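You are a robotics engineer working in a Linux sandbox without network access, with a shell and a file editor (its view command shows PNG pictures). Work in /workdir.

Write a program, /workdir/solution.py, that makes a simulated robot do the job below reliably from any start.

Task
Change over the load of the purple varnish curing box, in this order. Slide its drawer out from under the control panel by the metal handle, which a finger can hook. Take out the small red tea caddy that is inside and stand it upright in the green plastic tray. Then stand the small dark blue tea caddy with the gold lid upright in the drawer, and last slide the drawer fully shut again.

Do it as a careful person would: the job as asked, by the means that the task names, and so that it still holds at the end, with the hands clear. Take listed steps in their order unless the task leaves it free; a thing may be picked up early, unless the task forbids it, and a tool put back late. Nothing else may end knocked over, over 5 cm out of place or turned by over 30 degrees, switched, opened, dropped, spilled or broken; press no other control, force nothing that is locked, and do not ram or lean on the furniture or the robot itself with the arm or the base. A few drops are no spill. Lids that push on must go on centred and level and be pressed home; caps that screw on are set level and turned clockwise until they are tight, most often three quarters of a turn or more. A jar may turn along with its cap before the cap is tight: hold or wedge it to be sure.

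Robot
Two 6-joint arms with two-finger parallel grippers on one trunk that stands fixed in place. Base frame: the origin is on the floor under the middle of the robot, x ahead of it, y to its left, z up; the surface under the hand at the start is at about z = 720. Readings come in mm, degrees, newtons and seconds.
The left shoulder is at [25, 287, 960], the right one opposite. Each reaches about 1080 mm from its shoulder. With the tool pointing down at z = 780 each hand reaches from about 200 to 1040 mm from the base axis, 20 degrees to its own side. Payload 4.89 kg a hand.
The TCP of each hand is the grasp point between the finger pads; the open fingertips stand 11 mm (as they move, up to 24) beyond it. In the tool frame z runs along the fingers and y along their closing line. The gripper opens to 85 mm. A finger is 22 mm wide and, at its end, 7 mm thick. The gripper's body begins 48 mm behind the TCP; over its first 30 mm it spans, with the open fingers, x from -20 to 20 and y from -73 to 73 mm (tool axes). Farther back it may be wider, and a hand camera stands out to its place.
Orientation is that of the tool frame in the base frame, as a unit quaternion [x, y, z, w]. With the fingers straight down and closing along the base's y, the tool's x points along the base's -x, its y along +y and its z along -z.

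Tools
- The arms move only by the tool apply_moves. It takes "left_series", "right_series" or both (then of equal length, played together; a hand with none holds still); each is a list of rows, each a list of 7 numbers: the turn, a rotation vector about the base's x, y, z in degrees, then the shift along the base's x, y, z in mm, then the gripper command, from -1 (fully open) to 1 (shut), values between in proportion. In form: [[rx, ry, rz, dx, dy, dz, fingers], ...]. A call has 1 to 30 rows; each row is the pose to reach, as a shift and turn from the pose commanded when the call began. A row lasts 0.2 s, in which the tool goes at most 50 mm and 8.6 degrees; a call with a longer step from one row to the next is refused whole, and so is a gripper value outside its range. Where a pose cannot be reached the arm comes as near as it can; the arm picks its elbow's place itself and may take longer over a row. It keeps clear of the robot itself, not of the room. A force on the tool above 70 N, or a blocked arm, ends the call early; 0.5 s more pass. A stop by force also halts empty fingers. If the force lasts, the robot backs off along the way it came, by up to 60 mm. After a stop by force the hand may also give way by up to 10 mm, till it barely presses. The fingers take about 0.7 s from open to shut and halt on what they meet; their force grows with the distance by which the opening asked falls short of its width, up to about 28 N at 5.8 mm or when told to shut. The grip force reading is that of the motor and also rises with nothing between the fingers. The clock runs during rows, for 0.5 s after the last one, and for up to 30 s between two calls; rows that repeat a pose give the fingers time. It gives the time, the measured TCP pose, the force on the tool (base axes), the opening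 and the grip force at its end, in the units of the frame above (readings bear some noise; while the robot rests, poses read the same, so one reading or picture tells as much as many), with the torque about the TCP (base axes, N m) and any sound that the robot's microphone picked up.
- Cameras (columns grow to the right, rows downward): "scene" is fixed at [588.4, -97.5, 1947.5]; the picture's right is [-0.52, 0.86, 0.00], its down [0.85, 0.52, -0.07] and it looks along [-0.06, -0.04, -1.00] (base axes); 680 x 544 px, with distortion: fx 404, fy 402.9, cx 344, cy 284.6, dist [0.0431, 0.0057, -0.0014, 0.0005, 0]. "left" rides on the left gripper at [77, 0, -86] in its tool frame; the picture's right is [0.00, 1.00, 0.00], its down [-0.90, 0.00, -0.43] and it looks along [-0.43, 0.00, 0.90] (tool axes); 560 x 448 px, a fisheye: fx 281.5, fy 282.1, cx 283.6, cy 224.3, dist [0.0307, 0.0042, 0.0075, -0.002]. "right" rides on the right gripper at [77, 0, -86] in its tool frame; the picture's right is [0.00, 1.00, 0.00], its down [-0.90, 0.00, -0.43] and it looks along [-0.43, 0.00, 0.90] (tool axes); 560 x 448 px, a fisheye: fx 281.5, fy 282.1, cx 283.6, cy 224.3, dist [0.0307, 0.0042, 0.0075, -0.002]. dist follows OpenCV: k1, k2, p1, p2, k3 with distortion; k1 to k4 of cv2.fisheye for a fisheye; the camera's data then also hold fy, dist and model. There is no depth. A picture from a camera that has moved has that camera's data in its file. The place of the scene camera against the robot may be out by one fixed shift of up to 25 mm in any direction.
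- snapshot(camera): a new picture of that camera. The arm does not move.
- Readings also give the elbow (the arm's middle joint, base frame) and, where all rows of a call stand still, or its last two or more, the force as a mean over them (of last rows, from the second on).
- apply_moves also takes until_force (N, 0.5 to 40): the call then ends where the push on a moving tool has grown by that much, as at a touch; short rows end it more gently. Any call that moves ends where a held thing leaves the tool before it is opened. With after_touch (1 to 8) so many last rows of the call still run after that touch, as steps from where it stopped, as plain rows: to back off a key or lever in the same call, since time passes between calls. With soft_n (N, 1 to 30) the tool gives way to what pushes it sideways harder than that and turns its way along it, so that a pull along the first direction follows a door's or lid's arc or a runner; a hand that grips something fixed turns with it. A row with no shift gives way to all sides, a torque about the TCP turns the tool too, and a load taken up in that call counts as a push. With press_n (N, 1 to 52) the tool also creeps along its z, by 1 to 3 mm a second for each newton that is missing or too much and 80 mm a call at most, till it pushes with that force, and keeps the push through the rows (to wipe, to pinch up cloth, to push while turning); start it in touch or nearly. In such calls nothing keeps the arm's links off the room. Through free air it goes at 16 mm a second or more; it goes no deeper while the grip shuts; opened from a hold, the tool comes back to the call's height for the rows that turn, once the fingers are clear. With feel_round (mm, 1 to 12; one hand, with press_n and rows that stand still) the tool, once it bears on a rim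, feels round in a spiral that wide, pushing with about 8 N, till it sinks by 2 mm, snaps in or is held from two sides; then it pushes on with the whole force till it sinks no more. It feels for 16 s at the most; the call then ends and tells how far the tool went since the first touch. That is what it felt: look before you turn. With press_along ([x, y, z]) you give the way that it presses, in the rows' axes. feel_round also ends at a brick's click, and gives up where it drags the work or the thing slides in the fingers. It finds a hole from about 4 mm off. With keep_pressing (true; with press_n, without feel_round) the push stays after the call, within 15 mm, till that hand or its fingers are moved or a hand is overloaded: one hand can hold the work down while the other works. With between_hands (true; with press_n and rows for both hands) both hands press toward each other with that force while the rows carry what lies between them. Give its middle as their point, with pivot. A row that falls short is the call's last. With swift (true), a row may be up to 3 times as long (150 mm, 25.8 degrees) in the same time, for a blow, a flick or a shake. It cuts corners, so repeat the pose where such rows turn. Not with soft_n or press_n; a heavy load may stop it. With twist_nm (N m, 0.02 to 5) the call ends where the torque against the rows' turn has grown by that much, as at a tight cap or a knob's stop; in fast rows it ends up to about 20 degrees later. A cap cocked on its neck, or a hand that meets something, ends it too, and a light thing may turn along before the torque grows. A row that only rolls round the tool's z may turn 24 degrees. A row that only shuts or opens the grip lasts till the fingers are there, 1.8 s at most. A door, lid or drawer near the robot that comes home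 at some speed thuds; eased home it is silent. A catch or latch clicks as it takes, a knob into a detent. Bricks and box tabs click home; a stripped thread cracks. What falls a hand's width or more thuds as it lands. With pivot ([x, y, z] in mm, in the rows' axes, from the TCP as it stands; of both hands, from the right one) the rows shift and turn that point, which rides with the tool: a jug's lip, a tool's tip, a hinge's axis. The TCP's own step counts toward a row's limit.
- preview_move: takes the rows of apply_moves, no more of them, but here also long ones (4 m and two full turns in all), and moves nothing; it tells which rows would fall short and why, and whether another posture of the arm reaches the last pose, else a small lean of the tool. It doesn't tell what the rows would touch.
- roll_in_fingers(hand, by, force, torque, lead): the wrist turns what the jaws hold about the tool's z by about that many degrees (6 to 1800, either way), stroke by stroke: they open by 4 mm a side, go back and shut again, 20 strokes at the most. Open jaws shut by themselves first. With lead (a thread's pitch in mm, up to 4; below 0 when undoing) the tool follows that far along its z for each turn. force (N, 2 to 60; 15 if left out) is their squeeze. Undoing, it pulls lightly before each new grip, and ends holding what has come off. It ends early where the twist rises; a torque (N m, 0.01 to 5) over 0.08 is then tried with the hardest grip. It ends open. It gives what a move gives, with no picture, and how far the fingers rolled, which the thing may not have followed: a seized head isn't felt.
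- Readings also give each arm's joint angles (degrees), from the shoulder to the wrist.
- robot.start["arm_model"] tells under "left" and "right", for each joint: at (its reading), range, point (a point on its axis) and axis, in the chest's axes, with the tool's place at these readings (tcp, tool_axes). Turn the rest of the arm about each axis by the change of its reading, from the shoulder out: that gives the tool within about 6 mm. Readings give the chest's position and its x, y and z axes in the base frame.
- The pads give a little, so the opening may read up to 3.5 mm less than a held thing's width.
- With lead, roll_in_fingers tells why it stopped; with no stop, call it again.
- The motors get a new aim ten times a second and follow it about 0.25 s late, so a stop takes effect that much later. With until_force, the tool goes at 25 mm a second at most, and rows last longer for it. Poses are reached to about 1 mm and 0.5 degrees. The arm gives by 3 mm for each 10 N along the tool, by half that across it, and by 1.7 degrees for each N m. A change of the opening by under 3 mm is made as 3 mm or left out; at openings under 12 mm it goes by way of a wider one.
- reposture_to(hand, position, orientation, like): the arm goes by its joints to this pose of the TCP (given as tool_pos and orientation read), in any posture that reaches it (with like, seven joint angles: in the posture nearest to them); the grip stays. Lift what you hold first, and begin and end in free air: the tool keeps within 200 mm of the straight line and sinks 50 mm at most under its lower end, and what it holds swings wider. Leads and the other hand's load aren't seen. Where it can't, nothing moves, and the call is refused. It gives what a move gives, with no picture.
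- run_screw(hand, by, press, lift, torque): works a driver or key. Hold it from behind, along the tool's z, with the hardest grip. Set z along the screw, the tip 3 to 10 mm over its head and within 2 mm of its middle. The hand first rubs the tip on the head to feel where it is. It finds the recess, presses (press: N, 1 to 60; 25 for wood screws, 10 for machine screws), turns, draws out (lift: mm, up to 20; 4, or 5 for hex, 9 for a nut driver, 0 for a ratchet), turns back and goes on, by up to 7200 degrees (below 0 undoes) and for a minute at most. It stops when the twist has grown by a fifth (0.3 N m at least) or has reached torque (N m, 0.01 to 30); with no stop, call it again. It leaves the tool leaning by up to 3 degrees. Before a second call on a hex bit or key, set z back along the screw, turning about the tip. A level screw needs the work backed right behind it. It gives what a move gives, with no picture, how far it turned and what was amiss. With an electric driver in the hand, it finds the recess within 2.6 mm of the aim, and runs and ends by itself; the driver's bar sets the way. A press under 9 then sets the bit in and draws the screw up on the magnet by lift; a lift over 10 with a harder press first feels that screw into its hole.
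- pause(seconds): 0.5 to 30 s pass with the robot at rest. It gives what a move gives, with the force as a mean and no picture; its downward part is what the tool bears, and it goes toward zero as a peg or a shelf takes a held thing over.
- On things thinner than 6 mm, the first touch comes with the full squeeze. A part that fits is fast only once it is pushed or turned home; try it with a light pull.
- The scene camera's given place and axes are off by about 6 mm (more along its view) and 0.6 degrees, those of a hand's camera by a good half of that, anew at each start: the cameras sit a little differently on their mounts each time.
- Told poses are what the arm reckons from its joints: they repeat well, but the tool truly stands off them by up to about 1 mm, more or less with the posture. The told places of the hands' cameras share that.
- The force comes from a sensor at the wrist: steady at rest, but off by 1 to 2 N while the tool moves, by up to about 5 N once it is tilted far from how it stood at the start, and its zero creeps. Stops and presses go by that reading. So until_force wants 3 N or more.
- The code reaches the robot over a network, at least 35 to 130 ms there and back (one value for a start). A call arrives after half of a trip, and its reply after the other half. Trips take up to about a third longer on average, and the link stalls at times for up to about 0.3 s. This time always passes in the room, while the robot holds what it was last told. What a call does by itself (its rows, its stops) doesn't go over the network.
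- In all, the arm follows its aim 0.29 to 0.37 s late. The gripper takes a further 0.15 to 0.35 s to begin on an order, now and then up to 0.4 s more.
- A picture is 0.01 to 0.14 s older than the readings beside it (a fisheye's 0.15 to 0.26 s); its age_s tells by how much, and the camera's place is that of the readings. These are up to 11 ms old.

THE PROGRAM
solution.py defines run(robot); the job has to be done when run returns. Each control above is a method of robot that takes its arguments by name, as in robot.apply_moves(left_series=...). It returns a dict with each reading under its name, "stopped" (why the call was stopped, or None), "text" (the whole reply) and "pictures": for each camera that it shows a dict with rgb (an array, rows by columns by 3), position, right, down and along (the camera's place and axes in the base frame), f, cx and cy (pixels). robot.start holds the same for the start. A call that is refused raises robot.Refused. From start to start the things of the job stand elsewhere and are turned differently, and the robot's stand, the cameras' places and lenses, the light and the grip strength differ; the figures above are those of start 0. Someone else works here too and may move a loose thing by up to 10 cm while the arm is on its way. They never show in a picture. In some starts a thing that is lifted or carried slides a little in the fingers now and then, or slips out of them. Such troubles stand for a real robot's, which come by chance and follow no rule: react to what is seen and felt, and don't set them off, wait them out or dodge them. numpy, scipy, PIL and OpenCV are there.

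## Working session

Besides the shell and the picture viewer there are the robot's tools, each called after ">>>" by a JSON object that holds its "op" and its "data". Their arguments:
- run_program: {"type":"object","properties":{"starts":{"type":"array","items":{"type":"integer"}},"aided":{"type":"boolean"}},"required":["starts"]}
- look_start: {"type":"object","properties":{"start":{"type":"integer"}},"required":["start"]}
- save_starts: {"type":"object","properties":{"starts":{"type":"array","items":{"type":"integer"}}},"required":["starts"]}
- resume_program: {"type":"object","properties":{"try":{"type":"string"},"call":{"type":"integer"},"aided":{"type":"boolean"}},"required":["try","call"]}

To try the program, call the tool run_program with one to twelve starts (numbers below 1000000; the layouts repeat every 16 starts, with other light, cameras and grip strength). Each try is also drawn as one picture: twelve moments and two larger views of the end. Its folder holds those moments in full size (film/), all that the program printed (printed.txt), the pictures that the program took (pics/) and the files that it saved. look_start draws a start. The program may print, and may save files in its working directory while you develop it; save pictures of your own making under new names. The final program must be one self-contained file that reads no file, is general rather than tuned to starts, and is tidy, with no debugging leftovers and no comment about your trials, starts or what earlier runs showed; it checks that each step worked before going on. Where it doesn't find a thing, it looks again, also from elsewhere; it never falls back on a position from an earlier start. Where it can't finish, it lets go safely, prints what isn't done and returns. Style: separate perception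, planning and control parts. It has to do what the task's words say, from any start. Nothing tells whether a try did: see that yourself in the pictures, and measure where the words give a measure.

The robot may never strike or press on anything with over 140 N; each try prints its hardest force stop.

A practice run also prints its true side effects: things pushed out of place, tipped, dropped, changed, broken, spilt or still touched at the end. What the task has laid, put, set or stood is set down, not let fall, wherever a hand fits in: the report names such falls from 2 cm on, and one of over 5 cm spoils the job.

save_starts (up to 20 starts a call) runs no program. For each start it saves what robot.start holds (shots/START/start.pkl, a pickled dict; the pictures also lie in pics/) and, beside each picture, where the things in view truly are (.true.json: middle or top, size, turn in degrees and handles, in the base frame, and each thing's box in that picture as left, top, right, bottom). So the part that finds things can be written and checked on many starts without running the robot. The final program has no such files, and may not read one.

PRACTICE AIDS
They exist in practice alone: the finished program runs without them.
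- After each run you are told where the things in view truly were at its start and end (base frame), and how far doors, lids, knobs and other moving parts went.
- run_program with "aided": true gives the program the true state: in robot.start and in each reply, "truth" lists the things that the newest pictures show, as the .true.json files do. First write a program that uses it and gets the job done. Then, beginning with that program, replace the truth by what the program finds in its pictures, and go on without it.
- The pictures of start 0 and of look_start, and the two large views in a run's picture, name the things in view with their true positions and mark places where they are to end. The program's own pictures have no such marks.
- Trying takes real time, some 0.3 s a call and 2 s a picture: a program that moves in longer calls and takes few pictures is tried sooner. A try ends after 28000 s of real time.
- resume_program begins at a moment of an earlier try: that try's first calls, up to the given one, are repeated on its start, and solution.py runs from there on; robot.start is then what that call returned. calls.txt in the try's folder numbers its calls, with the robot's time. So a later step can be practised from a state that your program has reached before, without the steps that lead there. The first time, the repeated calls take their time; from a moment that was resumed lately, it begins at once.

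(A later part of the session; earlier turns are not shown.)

>>> {"op": "run_program", "data": {"starts": [16,17,18,19,20,21,22,23,24,25,26,27]}}

```text
start 16: the program ran to its end; ended at 244 s after 107 calls; force stops 0; side effects: none; picture: runs/012_start16/film.png
truly, at the start (base frame, mm): varnish curing box drawer middle [1110.0, 50.0, 775.0], slid to 0.0 (shut 0.0, open 200.0); small tea caddy middle [1186.0, -52.0, 770.0], turned 83.0 degrees; pass tray top [328.0, 11.0, 724.0], turned -86.0 degrees; small tea caddy middle [948.0, -352.0, 738.0], turned 148.0 degrees; empty bobbin middle [620.0, 220.0, 733.0], turned -24.0 degrees; empty bobbin middle [620.0, 135.0, 733.0], turned -172.0 degrees; foam pad middle [620.0, 330.0, 728.0]; empty bobbin middle [620.0, 50.0, 733.0], turned 97.0 degrees; reject tray middle [400.0, 430.0, 755.0], turned -92.0 degrees; passed tray middle [328.0, 11.0, 755.0], turned -86.0 degrees
truly, at the end (base frame, mm): varnish curing box drawer middle [1110.0, 50.0, 775.0], slid to 0.0 (shut 0.0, open 200.0); small tea caddy middle [349.0, -26.0, 742.0], turned 53.0 degrees; pass tray top [328.0, 11.0, 724.0], turned -86.0 degrees; small tea caddy middle [1090.0, 2.0, 770.0], turned 148.0 degrees; reject tray middle [400.0, 430.0, 755.0], turned -92.0 degrees; gift box lid middle [560.0, 780.0, 736.0], turned -91.0 degrees; drawer gift box middle [670.0, 550.0, 745.0], turned -90.0 degrees; gift box drawer middle [668.0, 550.0, 736.0], slid to 0.0 (shut 0.0, open 90.0)
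truly, parts that move: varnish curing box drawer slides from 0 (shut) to 200 (open) mm: 0 at the start, 0 to 200 on the way, 0 at the end; gift box drawer slides from 0 (shut) to 90 (open) mm: 0 at the start, 0 to 0 on the way, 0 at the end; ribbon winder crank turns from 0 (shut) to 360 (open) degrees: 0 at the start, 0 to 0 on the way, 0 at the end; ribbon winder zero button slides from 0 (shut) to 5 (open) mm: -0 at the start, -0 to -0 on the way, -0 at the end; varnish curing box power switch turns from 0 (shut) to 90 (open) degrees: 0 at the start, 0 to 0 on the way, 0 at the end; ribbon winder bobbin cup turns from 0 (shut) to 360 (open) degrees: 0 at the start, 0 to 0 on the way, 0 at the end; varnish curing box start button slides from 0 (shut) to 5 (open) mm: -0 at the start, -0 to -0 on the way, -0 at the end
Done: finding the box and the tray.
Done: opening the drawer.
Done: standing the red caddy in the tray.
Done: standing the blue caddy in the drawer.
Done: shutting the drawer.

start 17: the program ran to its end; ended at 292 s after 121 calls; force stops 0; side effects: none; picture: runs/012_start17/film.png
truly, at the start (base frame, mm): varnish curing box drawer middle [1110.0, 50.0, 775.0], slid to 0.0 (shut 0.0, open 200.0); small tea caddy middle [1190.0, 86.0, 770.0], turned -24.0 degrees; pass tray top [390.0, 49.0, 724.0], turned 70.0 degrees; small tea caddy middle [657.0, -482.0, 738.0], turned -162.0 degrees; empty bobbin middle [608.0, 220.0, 733.0], turned -24.0 degrees; empty bobbin middle [608.0, 135.0, 733.0], turned -172.0 degrees; foam pad middle [620.0, 330.0, 728.0]; empty bobbin middle [608.0, 50.0, 733.0], turned 97.0 degrees; ribbon winder crank middle [923.0, 385.0, 820.0], turned to 0.0 degrees (shut 0.0, open 360.0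); passed tray middle [390.0, 49.0, 755.0], turned 70.0 degrees; varnish curing box power switch middle [1028.0, 170.0, 895.0], turned to 0.0 degrees (shut 0.0, open 90.0); varnish curing box start button middle [1033.0, 90.0, 902.0], slid to -0.0 (shut 0.0, open 5.0); reject tray middle [400.0, 430.0, 755.0], turned -92.0 degrees; ribbon winder zero button middle [853.0, 490.0, 758.0], slid to -0.0 (shut 0.0, open 5.0); drawer gift box middle [670.0, 550.0, 745.0], turned -90.0 degrees; gift box drawer middle [668.0, 550.0, 736.0], slid to 0.0 (shut 0.0, open 90.0)
truly, at the end (base frame, mm): varnish curing box drawer middle [1110.0, 50.0, 775.0], slid to 0.0 (shut 0.0, open 200.0); small tea caddy middle [426.0, 34.0, 742.0], turned 7.0 degrees; pass tray top [390.0, 49.0, 724.0], turned 70.0 degrees; small tea caddy middle [1089.0, 2.0, 770.0], turned -163.0 degrees; reject tray middle [400.0, 430.0, 755.0], turned -92.0 degrees; gift box lid middle [560.0, 780.0, 736.0], turned -91.0 degrees; drawer gift box middle [670.0, 550.0, 745.0], turned -90.0 degrees; gift box drawer middle [668.0, 550.0, 736.0], slid to 0.0 (shut 0.0, open 90.0)
truly, parts that move: varnish curing box drawer slides from 0 (shut) to 200 (open) mm: 0 at the start, 0 to 200 on the way, 0 at the end; ribbon winder crank turns from 0 (shut) to 360 (open) degrees: 0 at the start, 0 to 0 on the way, 0 at the end; varnish curing box power switch turns from 0 (shut) to 90 (open) degrees: 0 at the start, 0 to 0 on the way, 0 at the end; varnish curing box start button slides from 0 (shut) to 5 (open) mm: -0 at the start, -0 to -0 on the way, -0 at the end; ribbon winder zero button slides from 0 (shut) to 5 (open) mm: -0 at the start, -0 to -0 on the way, -0 at the end; gift box drawer slides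 from 0 (shut) to 90 (open) mm: 0 at the start, 0 to 0 on the way, 0 at the end; ribbon winder bobbin cup turns from 0 (shut) to 360 (open) degrees: 0 at the start, 0 to 0 on the way, 0 at the end
Done: finding the box and the tray.
Done: opening the drawer.
Setback: what the left hand held slipped from its fingers.
Done: standing the red caddy in the tray.
Done: standing the blue caddy in the drawer.
Done: shutting the drawer.

start 18: the program ran to its end; ended at 482 s after 189 calls; force stops 0; side effects: none; picture: runs/012_start18/film.png
truly, at the start (base frame, mm): varnish curing box drawer middle [1060.0, 50.0, 775.0], slid to 0.0 (shut 0.0, open 200.0); small tea caddy middle [1021.0, -17.0, 770.0], turned -75.0 degrees; pass tray top [390.0, 17.0, 724.0], turned 96.0 degrees; small tea caddy middle [763.0, -404.0, 738.0], turned 114.0 degrees; ribbon winder crank middle [873.0, 385.0, 820.0], turned to 0.0 degrees (shut 0.0, open 360.0); empty bobbin middle [597.0, 220.0, 733.0], turned -24.0 degrees; foam pad middle [570.0, 330.0, 728.0]; empty bobbin middle [597.0, 135.0, 733.0], turned -172.0 degrees; ribbon winder zero button middle [804.0, 490.0, 758.0], slid to -0.0 (shut 0.0, open 5.0); varnish curing box power switch middle [978.0, 170.0, 895.0], turned to 0.0 degrees (shut 0.0, open 90.0); drawer gift box middle [620.0, 550.0, 745.0], turned -90.0 degrees; gift box drawer middle [618.0, 550.0, 736.0], slid to 0.0 (shut 0.0, open 90.0); empty bobbin middle [597.0, 50.0, 733.0], turned 97.0 degrees; varnish curing box start button middle [984.0, 90.0, 902.0], slid to -0.0 (shut 0.0, open 5.0); ribbon winder bobbin cup middle [940.0, 500.0, 788.0], turned to 0.0 degrees (shut 0.0, open 360.0); satin lining middle [1000.0, 290.0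, 720.0], its own corners [[920.0, 230.0, 720.0], [1080.0, 230.0, 720.0], [1080.0, 350.0, 720.0], [920.0, 350.0, 720.0]], 100% lying open
truly, at the end (base frame, mm): varnish curing box drawer middle [1060.0, 50.0, 775.0], slid to 0.0 (shut 0.0, open 200.0); small tea caddy middle [395.0, 24.0, 742.0], turned -75.0 degrees; pass tray top [390.0, 17.0, 724.0], turned 96.0 degrees; small tea caddy middle [1093.0, 101.0, 770.0], turned 72.0 degrees; reject tray middle [350.0, 430.0, 755.0], turned -92.0 degrees; drawer gift box middle [620.0, 550.0, 745.0], turned -90.0 degrees; gift box drawer middle [618.0, 550.0, 736.0], slid to 0.0 (shut 0.0, open 90.0); foam pad middle [570.0, 330.0, 728.0]
truly, parts that move: varnish curing box drawer slides from 0 (shut) to 200 (open) mm: 0 at the start, 0 to 200 on the way, 0 at the end; ribbon winder crank turns from 0 (shut) to 360 (open) degrees: 0 at the start, 0 to 0 on the way, 0 at the end; ribbon winder zero button slides from 0 (shut) to 5 (open) mm: -0 at the start, -0 to -0 on the way, -0 at the end; varnish curing box power switch turns from 0 (shut) to 90 (open) degrees: 0 at the start, 0 to 0 on the way, 0 at the end; gift box drawer slides from 0 (shut) to 90 (open) mm: 0 at the start, 0 to 0 on the way, 0 at the end; varnish curing box start button slides from 0 (shut) to 5 (open) mm: -0 at the start, -0 to -0 on the way, -0 at the end; ribbon winder bobbin cup turns from 0 (shut) to 360 (open) degrees: 0 at the start, 0 to 0 on the way, 0 at the end
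Done: finding the box and the tray.
Done: opening the drawer.
Setback: what the left hand held slipped from its fingers.
Done: standing the red caddy in the tray.
Setback: what the right hand held slipped from its fingers.
Setback: what the right hand held slipped from its fingers.
Setback: what the right hand held slipped from its fingers.
Done: standing the blue caddy in the drawer.
Done: shutting the drawer.

start 19: the program ran to its end; ended at 258 s after 111 calls; force stops 0; side effects: none; picture: runs/012_start19/film.png
truly, at the start (base frame, mm): varnish curing box drawer middle [1060.0, 0.0, 775.0], slid to 0.0 (shut 0.0, open 200.0); small tea caddy middle [1020.0, -43.0, 770.0], turned 170.0 degrees; pass tray top [303.0, -77.0, 724.0], turned 92.0 degrees; small tea caddy middle [727.0, -352.0, 738.0], turned 118.0 degrees; foam pad middle [570.0, 280.0, 728.0]; ribbon winder crank middle [873.0, 335.0, 820.0], turned to 0.0 degrees (shut 0.0, open 360.0); empty bobbin middle [544.0, 170.0, 733.0], turned -24.0 degrees; empty bobbin middle [544.0, 85.0, 733.0], turned -172.0 degrees; ribbon winder zero button middle [803.0, 440.0, 758.0], slid to -0.0 (shut 0.0, open 5.0); drawer gift box middle [620.0, 500.0, 745.0], turned -90.0 degrees; varnish curing box power switch middle [978.0, 120.0, 895.0], turned to 0.0 degrees (shut 0.0, open 90.0); gift box drawer middle [618.0, 500.0, 736.0], slid to 0.0 (shut 0.0, open 90.0); empty bobbin middle [544.0, 0.0, 733.0], turned 97.0 degrees; varnish curing box start button middle [983.0, 40.0, 902.0], slid to -0.0 (shut 0.0, open 5.0); ribbon winder bobbin cup middle [940.0, 450.0, 788.0], turned to 0.0 degrees (shut 0.0, open 360.0); reject tray middle [350.0, 380.0, 755.0], turned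 -92.0 degrees
truly, at the end (base frame, mm): varnish curing box drawer middle [1060.0, 0.0, 775.0], slid to 0.0 (shut 0.0, open 200.0); small tea caddy middle [283.0, -80.0, 742.0], turned 170.0 degrees; pass tray top [303.0, -77.0, 724.0], turned 92.0 degrees; reject tray middle [350.0, 380.0, 755.0], turned -92.0 degrees; gift box lid middle [510.0, 730.0, 736.0], turned -91.0 degrees; drawer gift box middle [620.0, 500.0, 745.0], turned -90.0 degrees; gift box drawer middle [618.0, 500.0, 736.0], slid to 0.0 (shut 0.0, open 90.0)
truly, parts that move: varnish curing box drawer slides from 0 (shut) to 200 (open) mm: 0 at the start, 0 to 200 on the way, 0 at the end; ribbon winder crank turns from 0 (shut) to 360 (open) degrees: 0 at the start, 0 to 0 on the way, 0 at the end; ribbon winder zero button slides from 0 (shut) to 5 (open) mm: -0 at the start, -0 to -0 on the way, -0 at the end; varnish curing box power switch turns from 0 (shut) to 90 (open) degrees: 0 at the start, 0 to 0 on the way, 0 at the end; gift box drawer slides from 0 (shut) to 90 (open) mm: 0 at the start, 0 to 0 on the way, 0 at the end; varnish curing box start button slides from 0 (shut) to 5 (open) mm: -0 at the start, -0 to -0 on the way, -0 at the end; ribbon winder bobbin cup turns from 0 (shut) to 360 (open) degrees: 0 at the start, 0 to 0 on the way, 0 at the end
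Done: finding the box and the tray.
Done: opening the drawer.
Done: standing the red caddy in the tray.
Done: standing the blue caddy in the drawer.
Done: shutting the drawer.

start 20: the program ran to its end; ended at 248 s after 109 calls; force stops 0; side effects: none; picture: runs/012_start20/film.png
truly, at the start (base frame, mm): varnish curing box drawer middle [1110.0, 50.0, 775.0], slid to 0.0 (shut 0.0, open 200.0); small tea caddy middle [1175.0, 15.0, 770.0], turned 21.0 degrees; pass tray top [345.0, 91.0, 724.0], turned 81.0 degrees; small tea caddy middle [524.0, -375.0, 738.0], turned -2.0 degrees; empty bobbin middle [565.0, 220.0, 733.0], turned -24.0 degrees; foam pad middle [620.0, 330.0, 728.0]; empty bobbin middle [565.0, 135.0, 733.0], turned -172.0 degrees; empty bobbin middle [565.0, 50.0, 733.0], turned 97.0 degrees; ribbon winder crank middle [923.0, 385.0, 820.0], turned to 0.0 degrees (shut 0.0, open 360.0); reject tray middle [400.0, 430.0, 755.0], turned -92.0 degrees; drawer gift box middle [670.0, 550.0, 745.0], turned -90.0 degrees; gift box drawer middle [668.0, 550.0, 736.0], slid to 0.0 (shut 0.0, open 90.0); passed tray middle [345.0, 91.0, 755.0], turned 81.0 degrees; ribbon winder zero button middle [854.0, 490.0, 758.0], slid to -0.0 (shut 0.0, open 5.0); varnish curing box power switch middle [1028.0, 170.0, 895.0], turned to 0.0 degrees (shut 0.0, open 90.0)
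truly, at the end (base frame, mm): varnish curing box drawer middle [1110.0, 50.0, 775.0], slid to 0.0 (shut 0.0, open 200.0); small tea caddy middle [365.0, 99.0, 742.0], turned 6.0 degrees; pass tray top [345.0, 91.0, 724.0], turned 81.0 degrees; small tea caddy middle [1090.0, 3.0, 770.0], turned -2.0 degrees; reject tray middle [400.0, 430.0, 755.0], turned -92.0 degrees; drawer gift box middle [670.0, 550.0, 745.0], turned -90.0 degrees; gift box drawer middle [668.0, 550.0, 736.0], slid to 0.0 (shut 0.0, open 90.0)
truly, parts that move: varnish curing box drawer slides from 0 (shut) to 200 (open) mm: 0 at the start, 0 to 200 on the way, 0 at the end; ribbon winder crank turns from 0 (shut) to 360 (open) degrees: 0 at the start, 0 to 0 on the way, 0 at the end; gift box drawer slides from 0 (shut) to 90 (open) mm: 0 at the start, 0 to 0 on the way, 0 at the end; ribbon winder zero button slides from 0 (shut) to 5 (open) mm: -0 at the start, -0 to -0 on the way, -0 at the end; varnish curing box power switch turns from 0 (shut) to 90 (open) degrees: 0 at the start, 0 to 0 on the way, 0 at the end; ribbon winder bobbin cup turns from 0 (shut) to 360 (open) degrees: 0 at the start, 0 to 0 on the way, 0 at the end; varnish curing box start button slides from 0 (shut) to 5 (open) mm: -0 at the start, -0 to -0 on the way, -0 at the end
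Done: finding the box and the tray.
Done: opening the drawer.
Done: standing the red caddy in the tray.
Done: standing the blue caddy in the drawer.
Done: shutting the drawer.

start 21: the program ran to its end; ended at 223 s after 93 calls; force stops 0; side effects: none; picture: runs/012_start21/film.png
truly, at the start (base frame, mm): varnish curing box drawer middle [1060.0, 50.0, 775.0], slid to 0.0 (shut 0.0, open 200.0); pass tray top [412.0, 60.0, 724.0], turned 110.0 degrees; small tea caddy middle [800.0, -622.0, 738.0], turned -121.0 degrees; varnish curing box drawer compartment top [1114.0, 50.0, 752.0], turned -90.0 degrees; empty bobbin middle [650.0, 131.0, 733.0], turned -24.0 degrees; empty bobbin middle [650.0, 46.0, 733.0], turned -172.0 degrees; passed tray middle [412.0, 60.0, 755.0], turned 110.0 degrees; empty bobbin middle [650.0, -39.0, 733.0], turned 97.0 degrees; foam pad middle [570.0, 330.0, 728.0]
truly, at the end (base frame, mm): varnish curing box drawer middle [860.0, 50.0, 775.0], slid to 200.0 (shut 0.0, open 200.0); small tea caddy middle [396.0, 76.0, 742.0], turned 143.0 degrees; pass tray top [412.0, 60.0, 724.0], turned 110.0 degrees; small tea caddy middle [838.0, 37.0, 770.0], turned -136.0 degrees; varnish curing box drawer compartment top [914.0, 50.0, 752.0], turned -90.0 degrees; reject tray middle [350.0, 430.0, 755.0], turned -92.0 degrees; drawer gift box middle [620.0, 550.0, 745.0], turned -90.0 degrees; gift box drawer middle [618.0, 550.0, 736.0], slid to 0.0 (shut 0.0, open 90.0); gift box lid middle [510.0, 780.0, 736.0], turned -91.0 degrees; foam pad middle [570.0, 330.0, 728.0]
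truly, parts that move: varnish curing box drawer slides from 0 (shut) to 200 (open) mm: 0 at the start, 0 to 200 on the way, 200 at the end; gift box drawer slides from 0 (shut) to 90 (open) mm: 0 at the start, 0 to 0 on the way, 0 at the end; ribbon winder crank turns from 0 (shut) to 360 (open) degrees: 0 at the start, 0 to 0 on the way, 0 at the end; ribbon winder zero button slides from 0 (shut) to 5 (open) mm: -0 at the start, -0 to -0 on the way, -0 at the end; varnish curing box power switch turns from 0 (shut) to 90 (open) degrees: 0 at the start, 0 to 0 on the way, 0 at the end; ribbon winder bobbin cup turns from 0 (shut) to 360 (open) degrees: 0 at the start, 0 to 0 on the way, 0 at the end; varnish curing box start button slides from 0 (shut) to 5 (open) mm: -0 at the start, -0 to -0 on the way, -0 at the end
Done: finding the box and the tray.
Done: opening the drawer.
Setback: what the left hand held slipped from its fingers.
Done: standing the red caddy in the tray.
Setback: what the right hand held slipped from its fingers.
Stopped: the right arm was stopped in row 3 (right hand): the held thing left the tool; the commanded pose is now the measured one. Not done: standing the blue caddy in the drawer; shutting the drawer.

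start 22: the program ran to its end; ended at 270 s after 117 calls; force stops 0; side effects: none; picture: runs/012_start22/film.png
truly, at the start (base frame, mm): varnish curing box drawer middle [1060.0, 50.0, 775.0], slid to 0.0 (shut 0.0, open 200.0); pass tray top [363.0, 105.0, 724.0], turned -112.0 degrees; small tea caddy middle [803.0, -496.0, 738.0], turned -129.0 degrees; varnish curing box drawer compartment top [1114.0, 50.0, 752.0], turned -90.0 degrees; empty bobbin middle [583.0, 220.0, 733.0], turned -24.0 degrees; empty bobbin middle [583.0, 135.0, 733.0], turned -172.0 degrees; empty bobbin middle [583.0, 50.0, 733.0], turned 97.0 degrees; foam pad middle [570.0, 330.0, 728.0]; varnish curing box power switch middle [978.0, 170.0, 895.0], turned to 0.0 degrees (shut 0.0, open 90.0); ribbon winder crank middle [873.0, 385.0, 820.0], turned to 0.0 degrees (shut 0.0, open 360.0); varnish curing box start button middle [984.0, 90.0, 902.0], slid to -0.0 (shut 0.0, open 5.0); passed tray middle [363.0, 105.0, 755.0], turned -112.0 degrees
truly, at the end (base frame, mm): varnish curing box drawer middle [1060.0, 50.0, 775.0], slid to 0.0 (shut 0.0, open 200.0); small tea caddy middle [380.0, 87.0, 742.0], turned 167.0 degrees; pass tray top [363.0, 105.0, 724.0], turned -112.0 degrees; small tea caddy middle [1039.0, 53.0, 770.0], turned -129.0 degrees; reject tray middle [350.0, 430.0, 755.0], turned -92.0 degrees; drawer gift box middle [620.0, 550.0, 745.0], turned -90.0 degrees; foam pad middle [570.0, 330.0, 728.0]
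truly, parts that move: varnish curing box drawer slides from 0 (shut) to 200 (open) mm: 0 at the start, 0 to 200 on the way, 0 at the end; varnish curing box power switch turns from 0 (shut) to 90 (open) degrees: 0 at the start, 0 to 0 on the way, 0 at the end; ribbon winder crank turns from 0 (shut) to 360 (open) degrees: 0 at the start, 0 to 0 on the way, 0 at the end; varnish curing box start button slides from 0 (shut) to 5 (open) mm: -0 at the start, -0 to -0 on the way, -0 at the end; gift box drawer slides from 0 (shut) to 90 (open) mm: 0 at the start, 0 to 0 on the way, 0 at the end; ribbon winder zero button slides from 0 (shut) to 5 (open) mm: -0 at the start, -0 to -0 on the way, -0 at the end; ribbon winder bobbin cup turns from 0 (shut) to 360 (open) degrees: 0 at the start, 0 to 0 on the way, 0 at the end
Done: finding the box and the tray.
Done: opening the drawer.
Done: standing the red caddy in the tray.
Setback: the blue caddy has been moved.
Done: standing the blue caddy in the drawer.
Done: shutting the drawer.

start 23: the program ran to its end; ended at 260 s after 117 calls; force stops 0; side effects: none; picture: runs/012_start23/film.png
truly, at the start (base frame, mm): varnish curing box drawer middle [1010.0, 0.0, 775.0], slid to 0.0 (shut 0.0, open 200.0); small tea caddy middle [1059.0, -52.0, 770.0], turned -139.0 degrees; pass tray top [308.0, -71.0, 724.0], turned -83.0 degrees; small tea caddy middle [614.0, -530.0, 738.0], turned -75.0 degrees; empty bobbin middle [502.0, 85.0, 733.0], turned -172.0 degrees; empty bobbin middle [502.0, 170.0, 733.0], turned -24.0 degrees; empty bobbin middle [502.0, 0.0, 733.0], turned 97.0 degrees; foam pad middle [520.0, 280.0, 728.0]; varnish curing box power switch middle [928.0, 120.0,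 895.0], turned to 0.0 degrees (shut 0.0, open 90.0); ribbon winder crank middle [823.0, 335.0, 820.0], turned to 0.0 degrees (shut 0.0, open 360.0); varnish curing box start button middle [934.0, 40.0, 902.0], slid to -0.0 (shut 0.0, open 5.0); passed tray middle [308.0, -71.0, 755.0], turned -83.0 degrees; ribbon winder zero button middle [754.0, 440.0, 758.0], slid to -0.0 (shut 0.0, open 5.0)
truly, at the end (base frame, mm): varnish curing box drawer middle [1010.0, 0.0, 775.0], slid to 0.0 (shut 0.0, open 200.0); small tea caddy middle [313.0, -69.0, 742.0], turned -138.0 degrees; pass tray top [308.0, -71.0, 724.0], turned -83.0 degrees; small tea caddy middle [1040.0, 2.0, 770.0], turned -74.0 degrees; gift box lid middle [460.0, 730.0, 736.0], turned -91.0 degrees; drawer gift box middle [570.0, 500.0, 745.0], turned -90.0 degrees; reject tray middle [300.0, 380.0, 755.0], turned -92.0 degrees; gift box drawer middle [568.0, 500.0, 736.0], slid to 0.0 (shut 0.0, open 90.0); varnish brush middle [619.0, 725.0, 728.0], turned 85.0 degrees; foam pad middle [520.0, 280.0, 728.0]
truly, parts that move: varnish curing box drawer slides from 0 (shut) to 200 (open) mm: 0 at the start, 0 to 200 on the way, 0 at the end; varnish curing box power switch turns from 0 (shut) to 90 (open) degrees: 0 at the start, 0 to 0 on the way, 0 at the end; ribbon winder crank turns from 0 (shut) to 360 (open) degrees: 0 at the start, 0 to 0 on the way, 0 at the end; varnish curing box start button slides from 0 (shut) to 5 (open) mm: -0 at the start, -0 to -0 on the way, -0 at the end; ribbon winder zero button slides from 0 (shut) to 5 (open) mm: -0 at the start, -0 to -0 on the way, -0 at the end; gift box drawer slides from 0 (shut) to 90 (open) mm: 0 at the start, 0 to 0 on the way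, 0 at the end; ribbon winder bobbin cup turns from 0 (shut) to 360 (open) degrees: 0 at the start, 0 to 0 on the way, 0 at the end
Done: finding the box and the tray.
Done: opening the drawer.
Done: standing the red caddy in the tray.
Setback: the blue caddy has been moved.
Done: standing the blue caddy in the drawer.
Done: shutting the drawer.

start 24: the program ran to its end; ended at 281 s after 114 calls; force stops 0; side effects: none; picture: runs/012_start24/film.png
truly, at the start (base frame, mm): varnish curing box drawer middle [1110.0, 0.0, 775.0], slid to 0.0 (shut 0.0, open 200.0); pass tray top [335.0, 22.0, 724.0], turned -99.0 degrees; small tea caddy middle [660.0, -444.0, 738.0], turned 69.0 degrees; foam pad middle [620.0, 280.0, 728.0]; empty bobbin middle [700.0, -142.0, 733.0], turned 97.0 degrees; empty bobbin middle [700.0, 28.0, 733.0], turned -24.0 degrees; empty bobbin middle [700.0, -57.0, 733.0], turned -172.0 degrees; passed tray middle [335.0, 22.0, 755.0], turned -99.0 degrees; reject tray middle [400.0, 380.0, 755.0], turned -92.0 degrees
truly, at the end (base frame, mm): varnish curing box drawer middle [1110.0, 0.0, 775.0], slid to 0.0 (shut 0.0, open 200.0); small tea caddy middle [354.0, 8.0, 742.0], turned -107.0 degrees; pass tray top [335.0, 22.0, 724.0], turned -99.0 degrees; small tea caddy middle [1088.0, 4.0, 770.0], turned 69.0 degrees; reject tray middle [400.0, 380.0, 755.0], turned -92.0 degrees; gift box lid middle [560.0, 730.0, 736.0], turned -91.0 degrees; drawer gift box middle [670.0, 500.0, 745.0], turned -90.0 degrees; gift box drawer middle [668.0, 500.0, 736.0], slid to 0.0 (shut 0.0, open 90.0)
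truly, parts that move: varnish curing box drawer slides from 0 (shut) to 200 (open) mm: 0 at the start, 0 to 200 on the way, 0 at the end; gift box drawer slides from 0 (shut) to 90 (open) mm: 0 at the start, 0 to 0 on the way, 0 at the end; ribbon winder crank turns from 0 (shut) to 360 (open) degrees: 0 at the start, 0 to 0 on the way, 0 at the end; ribbon winder zero button slides from 0 (shut) to 5 (open) mm: -0 at the start, -0 to -0 on the way, -0 at the end; ribbon winder bobbin cup turns from 0 (shut) to 360 (open) degrees: 0 at the start, 0 to 0 on the way, 0 at the end; varnish curing box power switch turns from 0 (shut) to 90 (open) degrees: 0 at the start, 0 to 0 on the way, 0 at the end; varnish curing box start button slides from 0 (shut) to 5 (open) mm: -0 at the start, -0 to -0 on the way, -0 at the end
Done: finding the box and the tray.
Done: opening the drawer.
Done: standing the red caddy in the tray.
Done: standing the blue caddy in the drawer.
Done: shutting the drawer.

start 25: the program ran to its end; ended at 262 s after 110 calls; force stops 0; side effects: none; picture: runs/012_start25/film.png
truly, at the start (base frame, mm): varnish curing box drawer middle [1110.0, 50.0, 775.0], slid to 0.0 (shut 0.0, open 200.0); small tea caddy middle [1098.0, -11.0, 770.0], turned 56.0 degrees; pass tray top [392.0, -26.0, 724.0], turned 159.0 degrees; small tea caddy middle [768.0, -319.0, 738.0], turned -17.0 degrees; varnish curing box drawer compartment top [1164.0, 50.0, 752.0], turned -90.0 degrees; foam pad middle [620.0, 330.0, 728.0]; empty bobbin middle [700.0, -118.0, 733.0], turned 97.0 degrees; ribbon winder crank middle [923.0, 385.0, 820.0], turned to 0.0 degrees (shut 0.0, open 360.0); empty bobbin middle [700.0, -33.0, 733.0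], turned -172.0 degrees; drawer gift box middle [670.0, 550.0, 745.0], turned -90.0 degrees; empty bobbin middle [700.0, 52.0, 733.0], turned -24.0 degrees; ribbon winder zero button middle [854.0, 490.0, 758.0], slid to -0.0 (shut 0.0, open 5.0); gift box drawer middle [668.0, 550.0, 736.0], slid to 0.0 (shut 0.0, open 90.0); varnish curing box power switch middle [1028.0, 170.0, 895.0], turned to 0.0 degrees (shut 0.0, open 90.0); reject tray middle [400.0, 430.0, 755.0], turned -92.0 degrees
truly, at the end (base frame, mm): varnish curing box drawer middle [1110.0, 50.0, 775.0], slid to 0.0 (shut 0.0, open 200.0); small tea caddy middle [394.0, -20.0, 742.0], turned 51.0 degrees; pass tray top [392.0, -26.0, 724.0], turned 159.0 degrees; small tea caddy middle [1088.0, 3.0, 770.0], turned -15.0 degrees; reject tray middle [400.0, 430.0, 755.0], turned -92.0 degrees; drawer gift box middle [670.0, 550.0, 745.0], turned -90.0 degrees; gift box drawer middle [668.0, 550.0, 736.0], slid to 0.0 (shut 0.0, open 90.0)
truly, parts that move: varnish curing box drawer slides from 0 (shut) to 200 (open) mm: 0 at the start, 0 to 200 on the way, 0 at the end; ribbon winder crank turns from 0 (shut) to 360 (open) degrees: 0 at the start, 0 to 0 on the way, 0 at the end; ribbon winder zero button slides from 0 (shut) to 5 (open) mm: -0 at the start, -0 to -0 on the way, -0 at the end; gift box drawer slides from 0 (shut) to 90 (open) mm: 0 at the start, 0 to 0 on the way, 0 at the end; varnish curing box power switch turns from 0 (shut) to 90 (open) degrees: 0 at the start, 0 to 0 on the way, 0 at the end; varnish curing box start button slides from 0 (shut) to 5 (open) mm: -0 at the start, -0 to -0 on the way, -0 at the end; ribbon winder bobbin cup turns from 0 (shut) to 360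 (open) degrees: 0 at the start, 0 to 0 on the way, 0 at the end
Done: finding the box and the tray.
Done: opening the drawer.
Done: standing the red caddy in the tray.
Done: standing the blue caddy in the drawer.
Done: shutting the drawer.

start 26: the program ran to its end; ended at 426 s after 164 calls; force stops 0; side effects: none; picture: runs/012_start26/film.png
truly, at the start (base frame, mm): varnish curing box drawer middle [1110.0, 50.0, 775.0], slid to 0.0 (shut 0.0, open 200.0); pass tray top [450.0, 12.0, 724.0], turned -144.0 degrees; small tea caddy middle [646.0, -394.0, 738.0], turned 159.0 degrees; foam pad middle [620.0, 330.0, 728.0]; empty bobbin middle [700.0, -81.0, 733.0], turned 97.0 degrees; reject tray middle [400.0, 430.0, 755.0], turned -92.0 degrees; empty bobbin middle [700.0, 89.0, 733.0], turned -24.0 degrees; passed tray middle [450.0, 12.0, 755.0], turned -144.0 degrees; empty bobbin middle [700.0, 4.0, 733.0], turned -172.0 degrees; drawer gift box middle [670.0, 550.0, 745.0], turned -90.0 degrees; gift box drawer middle [668.0, 550.0, 736.0], slid to 0.0 (shut 0.0, open 90.0); ribbon winder crank middle [923.0, 385.0, 820.0], turned to 0.0 degrees (shut 0.0, open 360.0)
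truly, at the end (base frame, mm): varnish curing box drawer middle [1110.0, 50.0, 775.0], slid to 0.0 (shut 0.0, open 200.0); small tea caddy middle [461.0, 17.0, 742.0], turned -45.0 degrees; pass tray top [450.0, 12.0, 724.0], turned -144.0 degrees; small tea caddy middle [1089.0, 2.0, 770.0], turned 165.0 degrees; reject tray middle [400.0, 430.0, 755.0], turned -92.0 degrees; drawer gift box middle [670.0, 550.0, 745.0], turned -90.0 degrees; gift box drawer middle [668.0, 550.0, 736.0], slid to 0.0 (shut 0.0, open 90.0)
truly, parts that move: varnish curing box drawer slides from 0 (shut) to 200 (open) mm: 0 at the start, 0 to 200 on the way, 0 at the end; gift box drawer slides from 0 (shut) to 90 (open) mm: 0 at the start, 0 to 0 on the way, 0 at the end; ribbon winder crank turns from 0 (shut) to 360 (open) degrees: 0 at the start, 0 to 0 on the way, 0 at the end; ribbon winder zero button slides from 0 (shut) to 5 (open) mm: -0 at the start, -0 to -0 on the way, -0 at the end; varnish curing box power switch turns from 0 (shut) to 90 (open) degrees: 0 at the start, 0 to 0 on the way, 0 at the end; ribbon winder bobbin cup turns from 0 (shut) to 360 (open) degrees: 0 at the start, 0 to 0 on the way, 0 at the end; varnish curing box start button slides from 0 (shut) to 5 (open) mm: -0 at the start, -0 to -0 on the way, -0 at the end
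Done: finding the box and the tray.
Done: opening the drawer.
Done: standing the red caddy in the tray.
Setback: the blue caddy has been moved.
Setback: what the right hand held slipped from its fingers.
Setback: what the right hand held slipped from its fingers.
Setback: what the right hand held slipped from its fingers.
Done: standing the blue caddy in the drawer.
Done: shutting the drawer.

start 27: the program ran to its end; ended at 294 s after 122 calls; force stops 0; side effects: none; picture: runs/012_start27/film.png
truly, at the start (base frame, mm): varnish curing box drawer middle [1110.0, 50.0, 775.0], slid to 0.0 (shut 0.0, open 200.0); pass tray top [501.0, 56.0, 724.0], turned -86.0 degrees; small tea caddy middle [834.0, -495.0, 738.0], turned -6.0 degrees; empty bobbin middle [795.0, 220.0, 733.0], turned -24.0 degrees; foam pad middle [620.0, 330.0, 728.0]; empty bobbin middle [795.0, 135.0, 733.0], turned -172.0 degrees; empty bobbin middle [795.0, 50.0, 733.0], turned 97.0 degrees; passed tray middle [501.0, 56.0, 755.0], turned -86.0 degrees; ribbon winder crank middle [923.0, 385.0, 820.0], turned to 0.0 degrees (shut 0.0, open 360.0); varnish curing box power switch middle [1028.0, 170.0, 895.0], turned to 0.0 degrees (shut 0.0, open 90.0); varnish curing box start button middle [1034.0, 90.0, 902.0], slid to -0.0 (shut 0.0, open 5.0); ribbon winder zero button middle [854.0, 490.0, 758.0], slid to -0.0 (shut 0.0, open 5.0); drawer gift box middle [670.0, 550.0, 745.0], turned -90.0 degrees; gift box drawer middle [668.0, 550.0, 736.0], slid to 0.0 (shut 0.0, open 90.0); reject tray middle [400.0, 430.0, 755.0], turned -92.0 degrees
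truly, at the end (base frame, mm): varnish curing box drawer middle [1110.0, 50.0, 775.0], slid to 0.0 (shut 0.0, open 200.0); small tea caddy middle [524.0, 74.0, 742.0], turned 109.0 degrees; pass tray top [501.0, 56.0, 724.0], turned -86.0 degrees; small tea caddy middle [1084.0, 4.0, 770.0], turned -7.0 degrees; reject tray middle [400.0, 430.0, 755.0], turned -92.0 degrees; gift box lid middle [560.0, 780.0, 736.0], turned -91.0 degrees; drawer gift box middle [670.0, 550.0, 745.0], turned -90.0 degrees; gift box drawer middle [668.0, 550.0, 736.0], slid to 0.0 (shut 0.0, open 90.0)
truly, parts that move: varnish curing box drawer slides from 0 (shut) to 200 (open) mm: 0 at the start, 0 to 200 on the way, 0 at the end; ribbon winder crank turns from 0 (shut) to 360 (open) degrees: 0 at the start, 0 to 0 on the way, 0 at the end; varnish curing box power switch turns from 0 (shut) to 90 (open) degrees: 0 at the start, 0 to 0 on the way, 0 at the end; varnish curing box start button slides from 0 (shut) to 5 (open) mm: -0 at the start, -0 to -0 on the way, -0 at the end; ribbon winder zero button slides from 0 (shut) to 5 (open) mm: -0 at the start, -0 to -0 on the way, -0 at the end; gift box drawer slides from 0 (shut) to 90 (open) mm: 0 at the start, 0 to 0 on the way, 0 at the end; ribbon winder bobbin cup turns from 0 (shut) to 360 (open) degrees: 0 at the start, 0 to 0 on the way, 0 at the end
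Done: finding the box and the tray.
Done: opening the drawer.
Done: standing the red caddy in the tray.
Setback: the blue caddy is no longer where it was.
Done: standing the blue caddy in the drawer.
Done: shutting the drawer.
```

```bash
cd /workdir && ls runs/012_start21 runs/012_start21/pics; tail -14 runs/012_start21/calls.txt | cut -c1-420; cat runs/012_start21/printed.txt
```

```text
runs/012_start21:
calls.txt
film
film.png
pics
printed.txt
solution.py

runs/012_start21/pics:
000_left.json
000_left.png
000_right.json
000_right.png
000_scene.json
000_scene.png
004_scene.json
004_scene.png
008_left.json
008_left.png
010_left.json
010_left.png
012_left.json
012_left.png
038_left.json
038_left.png
041_left.json
041_left.png
044_left.json
044_left.png
048_left.json
048_left.png
062_left.json
062_left.png
065_left.json
065_left.png
069_left.json
069_left.png
078_left.json
078_left.png
089_left.json
089_left.png
092_scene.json
092_scene.png
094_right.json
094_right.png
097_right.json
097_right.png
101_right.json
101_right.png
80 187.7 s apply_moves
81 189.8 s apply_moves
82 191.6 s apply_moves
83 193.9 s apply_moves
84 198.7 s apply_moves
85 203.5 s apply_moves
86 207.2 s apply_moves
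87 209.2 s apply_moves
88 210.6 s apply_moves
89 211.6 s apply_moves
90 213.0 s apply_moves
91 214.7 s apply_moves
92 218.7 s apply_moves
93 222.6 s apply_moves
Done: finding the box and the tray.
Done: opening the drawer.
Setback: what the left hand held slipped from its fingers.
Done: standing the red caddy in the tray.
Setback: what the right hand held slipped from its fingers.
Stopped: the right arm was stopped in row 3 (right hand): the held thing left the tool; the commanded pose is now the measured one. Not done: standing the blue caddy in the drawer; shutting the drawer.
```

View /workdir/runs/012_start21/film.png

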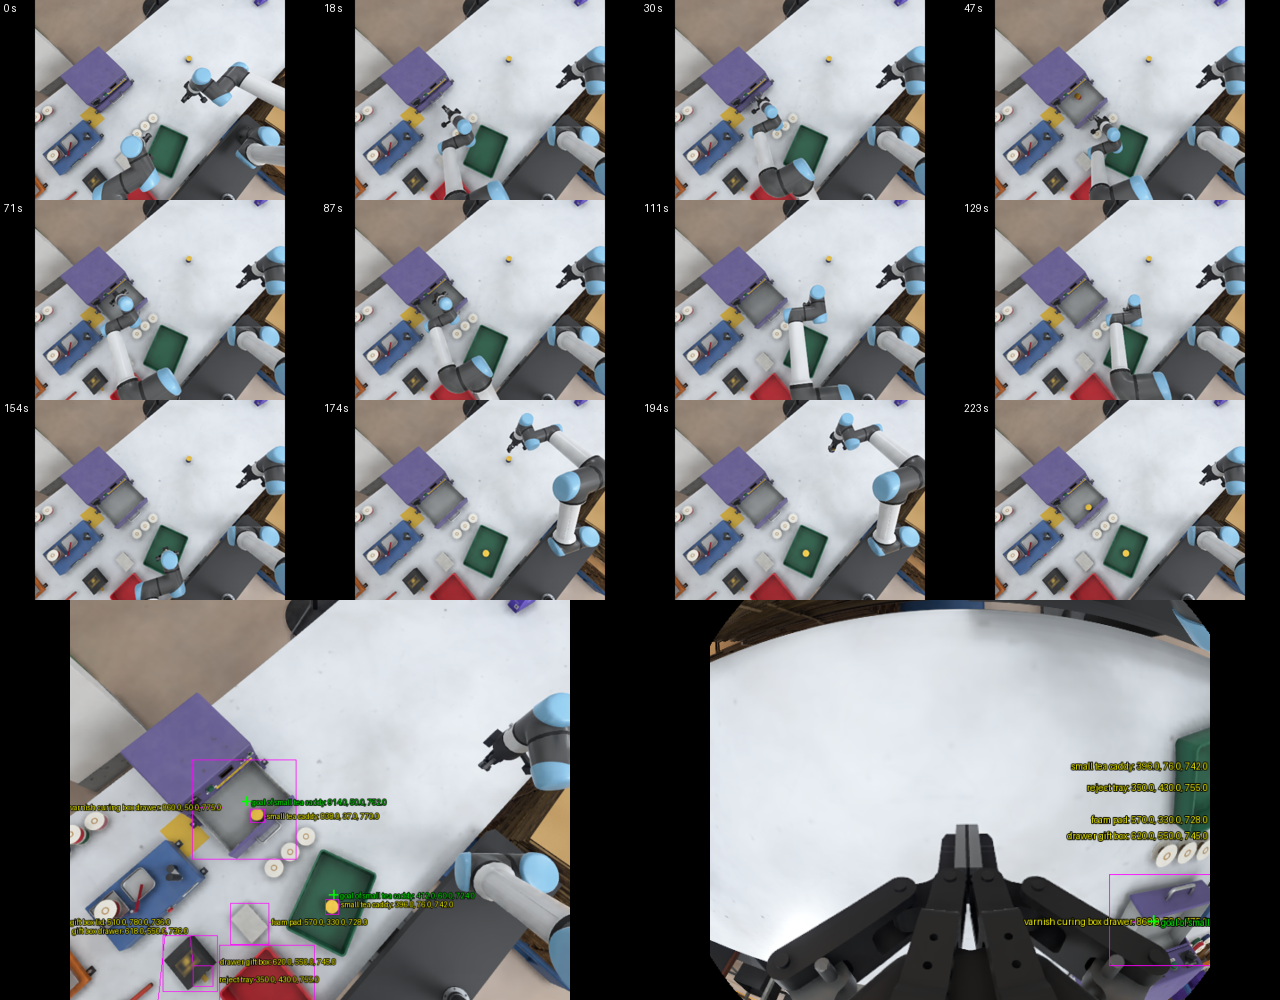

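```bash
cd /workdir && ls src dev && cat src/4_*.py
```

```text
dev:
box.png
cam.py
col.py
e1.py
e2.py
e3.py
kin.py
lg.sh
lib.py
mk.sh
mks.py
scen.py
scenes0.png
scenes1.png
scenes2.png
scenes3.png
t10.py
t11.py
t12.py
t14.py
t15.py
t16.py
t17.py
t3.py
t4.py
t5.py
t6.py
t7.py
t8.py
t9.py
tb.py
tb2.py
tb3.py
tb4.py
tc.py
te.py
tf.py
tl.py
tl2.py
tp.py
tplan.py
tv.py
v.png
v2.png
wrap.py

src:
1_models.py
2_perception.py
3_planning.py
4_control.py
5_job.py

# ======================================================================================
# Control
# ======================================================================================

FREE_STEP, LOADED_STEP, TURN_STEP = 45.0, 30.0, 8.0     # at most, in one row
GIVE = 0.17     # about how far the arm gives for each newton
STILL = np.zeros((3, 3))

# The least and the greatest opening at which the shut fingers hold a thing.
BAR_WIDTHS = (2 * BAR_RADIUS - 5, 2 * BAR_RADIUS + 5)
CADDY_WIDTHS = (CADDY_HEIGHT - 8, 2 * CADDY_RADIUS + 8)


class Arm:
    """One arm with its gripper and its camera."""

    def __init__(self, robot, side):
        self.robot, self.side = robot, side
        self.pose = np.zeros(6)
        self._read(robot.start)
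        self.asked_gap = min(self.gap, FULL_GAP)
        self.held = None        # the widths of what the fingers hold
        self.camera_offset = camera_offset(robot.start["pictures"][side], self.pose, self.gap)

    def _read(self, reply):
        pose = pose_of(reply[f"{self.side}_tool_pos"], reply[f"{self.side}_orientation"])
        pose[3] = self.pose[3] + wrap(pose[3] - self.pose[3])
        self.pose = pose
        self.gap = reply[f"{self.side}_finger_gap"]
        self.force = np.array(reply[f"{self.side}_contact_force"])
        self.leaning = "leant on" in reply["text"]

    def _send(self, turns, shifts, **options):
        fingers = np.full(len(shifts), 1 - 2 * self.asked_gap / FULL_GAP)
        rows = np.c_[turns, shifts, fingers].tolist()
        reply = self.robot.apply_moves(**{f"{self.side}_series": rows}, **options)
        self._read(reply)
        return reply["stopped"]

    def _play(self, turns, shifts, **options):
        """Runs rows, checks that what was held still is, and tells why they were stopped."""
        stopped = self._send(turns, shifts, **options)
        if stopped and "left the tool" in stopped:
            self._send(STILL, STILL)        # the fingers may still be closing
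        if self.held and not self.held[0] < self.gap < self.held[1]:
            self.held = None
            raise Setback(f"what the {self.side} hand held slipped from its fingers")
        return stopped

    def look(self):
        picture = self.robot.snapshot(camera=self.side)["pictures"][self.side]
        return View(picture, self.pose, self.gap, self.camera_offset)

    def set_gap(self, gap):
        self.asked_gap, self.held = gap, None
        self._play(STILL, STILL)

    def grip(self, widths):
        """Shuts the fingers and tells whether they hold a thing of such a width."""
        self.set_gap(SHUT)
        if widths[0] < self.gap < widths[1]:
            self.held = widths
        return self.held is not None

    def _glide(self, goal):
        start, way = self.pose, goal - self.pose
        step = LOADED_STEP if self.held else FREE_STEP
        rows = np.pi / 2 * max(np.linalg.norm(way[:3]) / step, np.abs(way[3:]).sum() / TURN_STEP)
        calls = int(rows // 24) + 1
        eased = (1 - np.cos(np.linspace(0, np.pi, int(rows / calls) + 4)[1:])) / 2
        for call in range(calls):
            poses = start + np.outer((call + eased) / calls, way)
            turns = Rotation.from_matrix(orientation(poses) @ orientation(self.pose).T)
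            stopped = self._play(turns.as_rotvec(degrees=True), poses[:, :3] - self.pose[:3])
            if stopped:
                raise Setback(f"the {self.side} arm was {stopped}")

    def move(self, goal):
        """Goes straight to a pose through free air, easing in and out. An arm that set
        out under a load springs back on the way, which a second go makes up for."""
        for _ in range(2):
            self._glide(goal)
            if np.abs(goal - self.pose).max() < 6:
                return
        raise Setback(f"the {self.side} arm did not reach its aim")

    def shift(self, shift, step, **options):
        """Shifts the tool at an even pace; tells why it was stopped, if it was."""
        count = int(np.linalg.norm(shift) // step) + 1
        for rows in np.array_split(np.arange(count), -(-count // 30)):
            shifts = np.outer(np.arange(1, len(rows) + 1) / count, shift)
            stopped = self._play(np.zeros_like(shifts), shifts, **options)
            if stopped:
                return stopped
        return None

    def feel_to(self, point, step=5.0, force=6.0):
        """Goes toward a point till it touches something; tells whether it stopped early."""
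        return self.shift(point - self.pose[:3], step, until_force=force) is not None

    def drag(self, shift):
        """Presses lightly down on what is under the fingertips and draws it along."""
        shifts = np.vstack([np.zeros((5, 3)), np.linspace(0 * shift, shift, 20)])
        self._play(np.zeros_like(shifts), shifts, press_n=5.0, press_along=[0, 0, -1])

    def slide(self, direction, length, rest_force, press):
        """Slides what the fingers hold along its runners to their end, which is about
        length away, and presses it there. Sideways it gives way to the runners. Yields
        the distance gone after each stretch."""
        start, gone, friction = self.pose[:3], 0.0, 0.0
        for _ in range(30):
            load = self.force - rest_force
            resistance, left = -load @ direction, length - gone
            if resistance > 50 or (left < 3 and resistance > friction + press):
                self.shift(0.8 * GIVE * load, 2.0)
                return
            if left > 4:
                friction = resistance
            stretch = np.clip(left - 5, 2.5, 35 if gone else 15)
            sideways = GIVE * (load + resistance * direction)
            self.shift(stretch * direction + sideways, 6.0 if stretch > 10 else 2.0)
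            gone = (self.pose[:3] - start) @ direction
            yield gone
```

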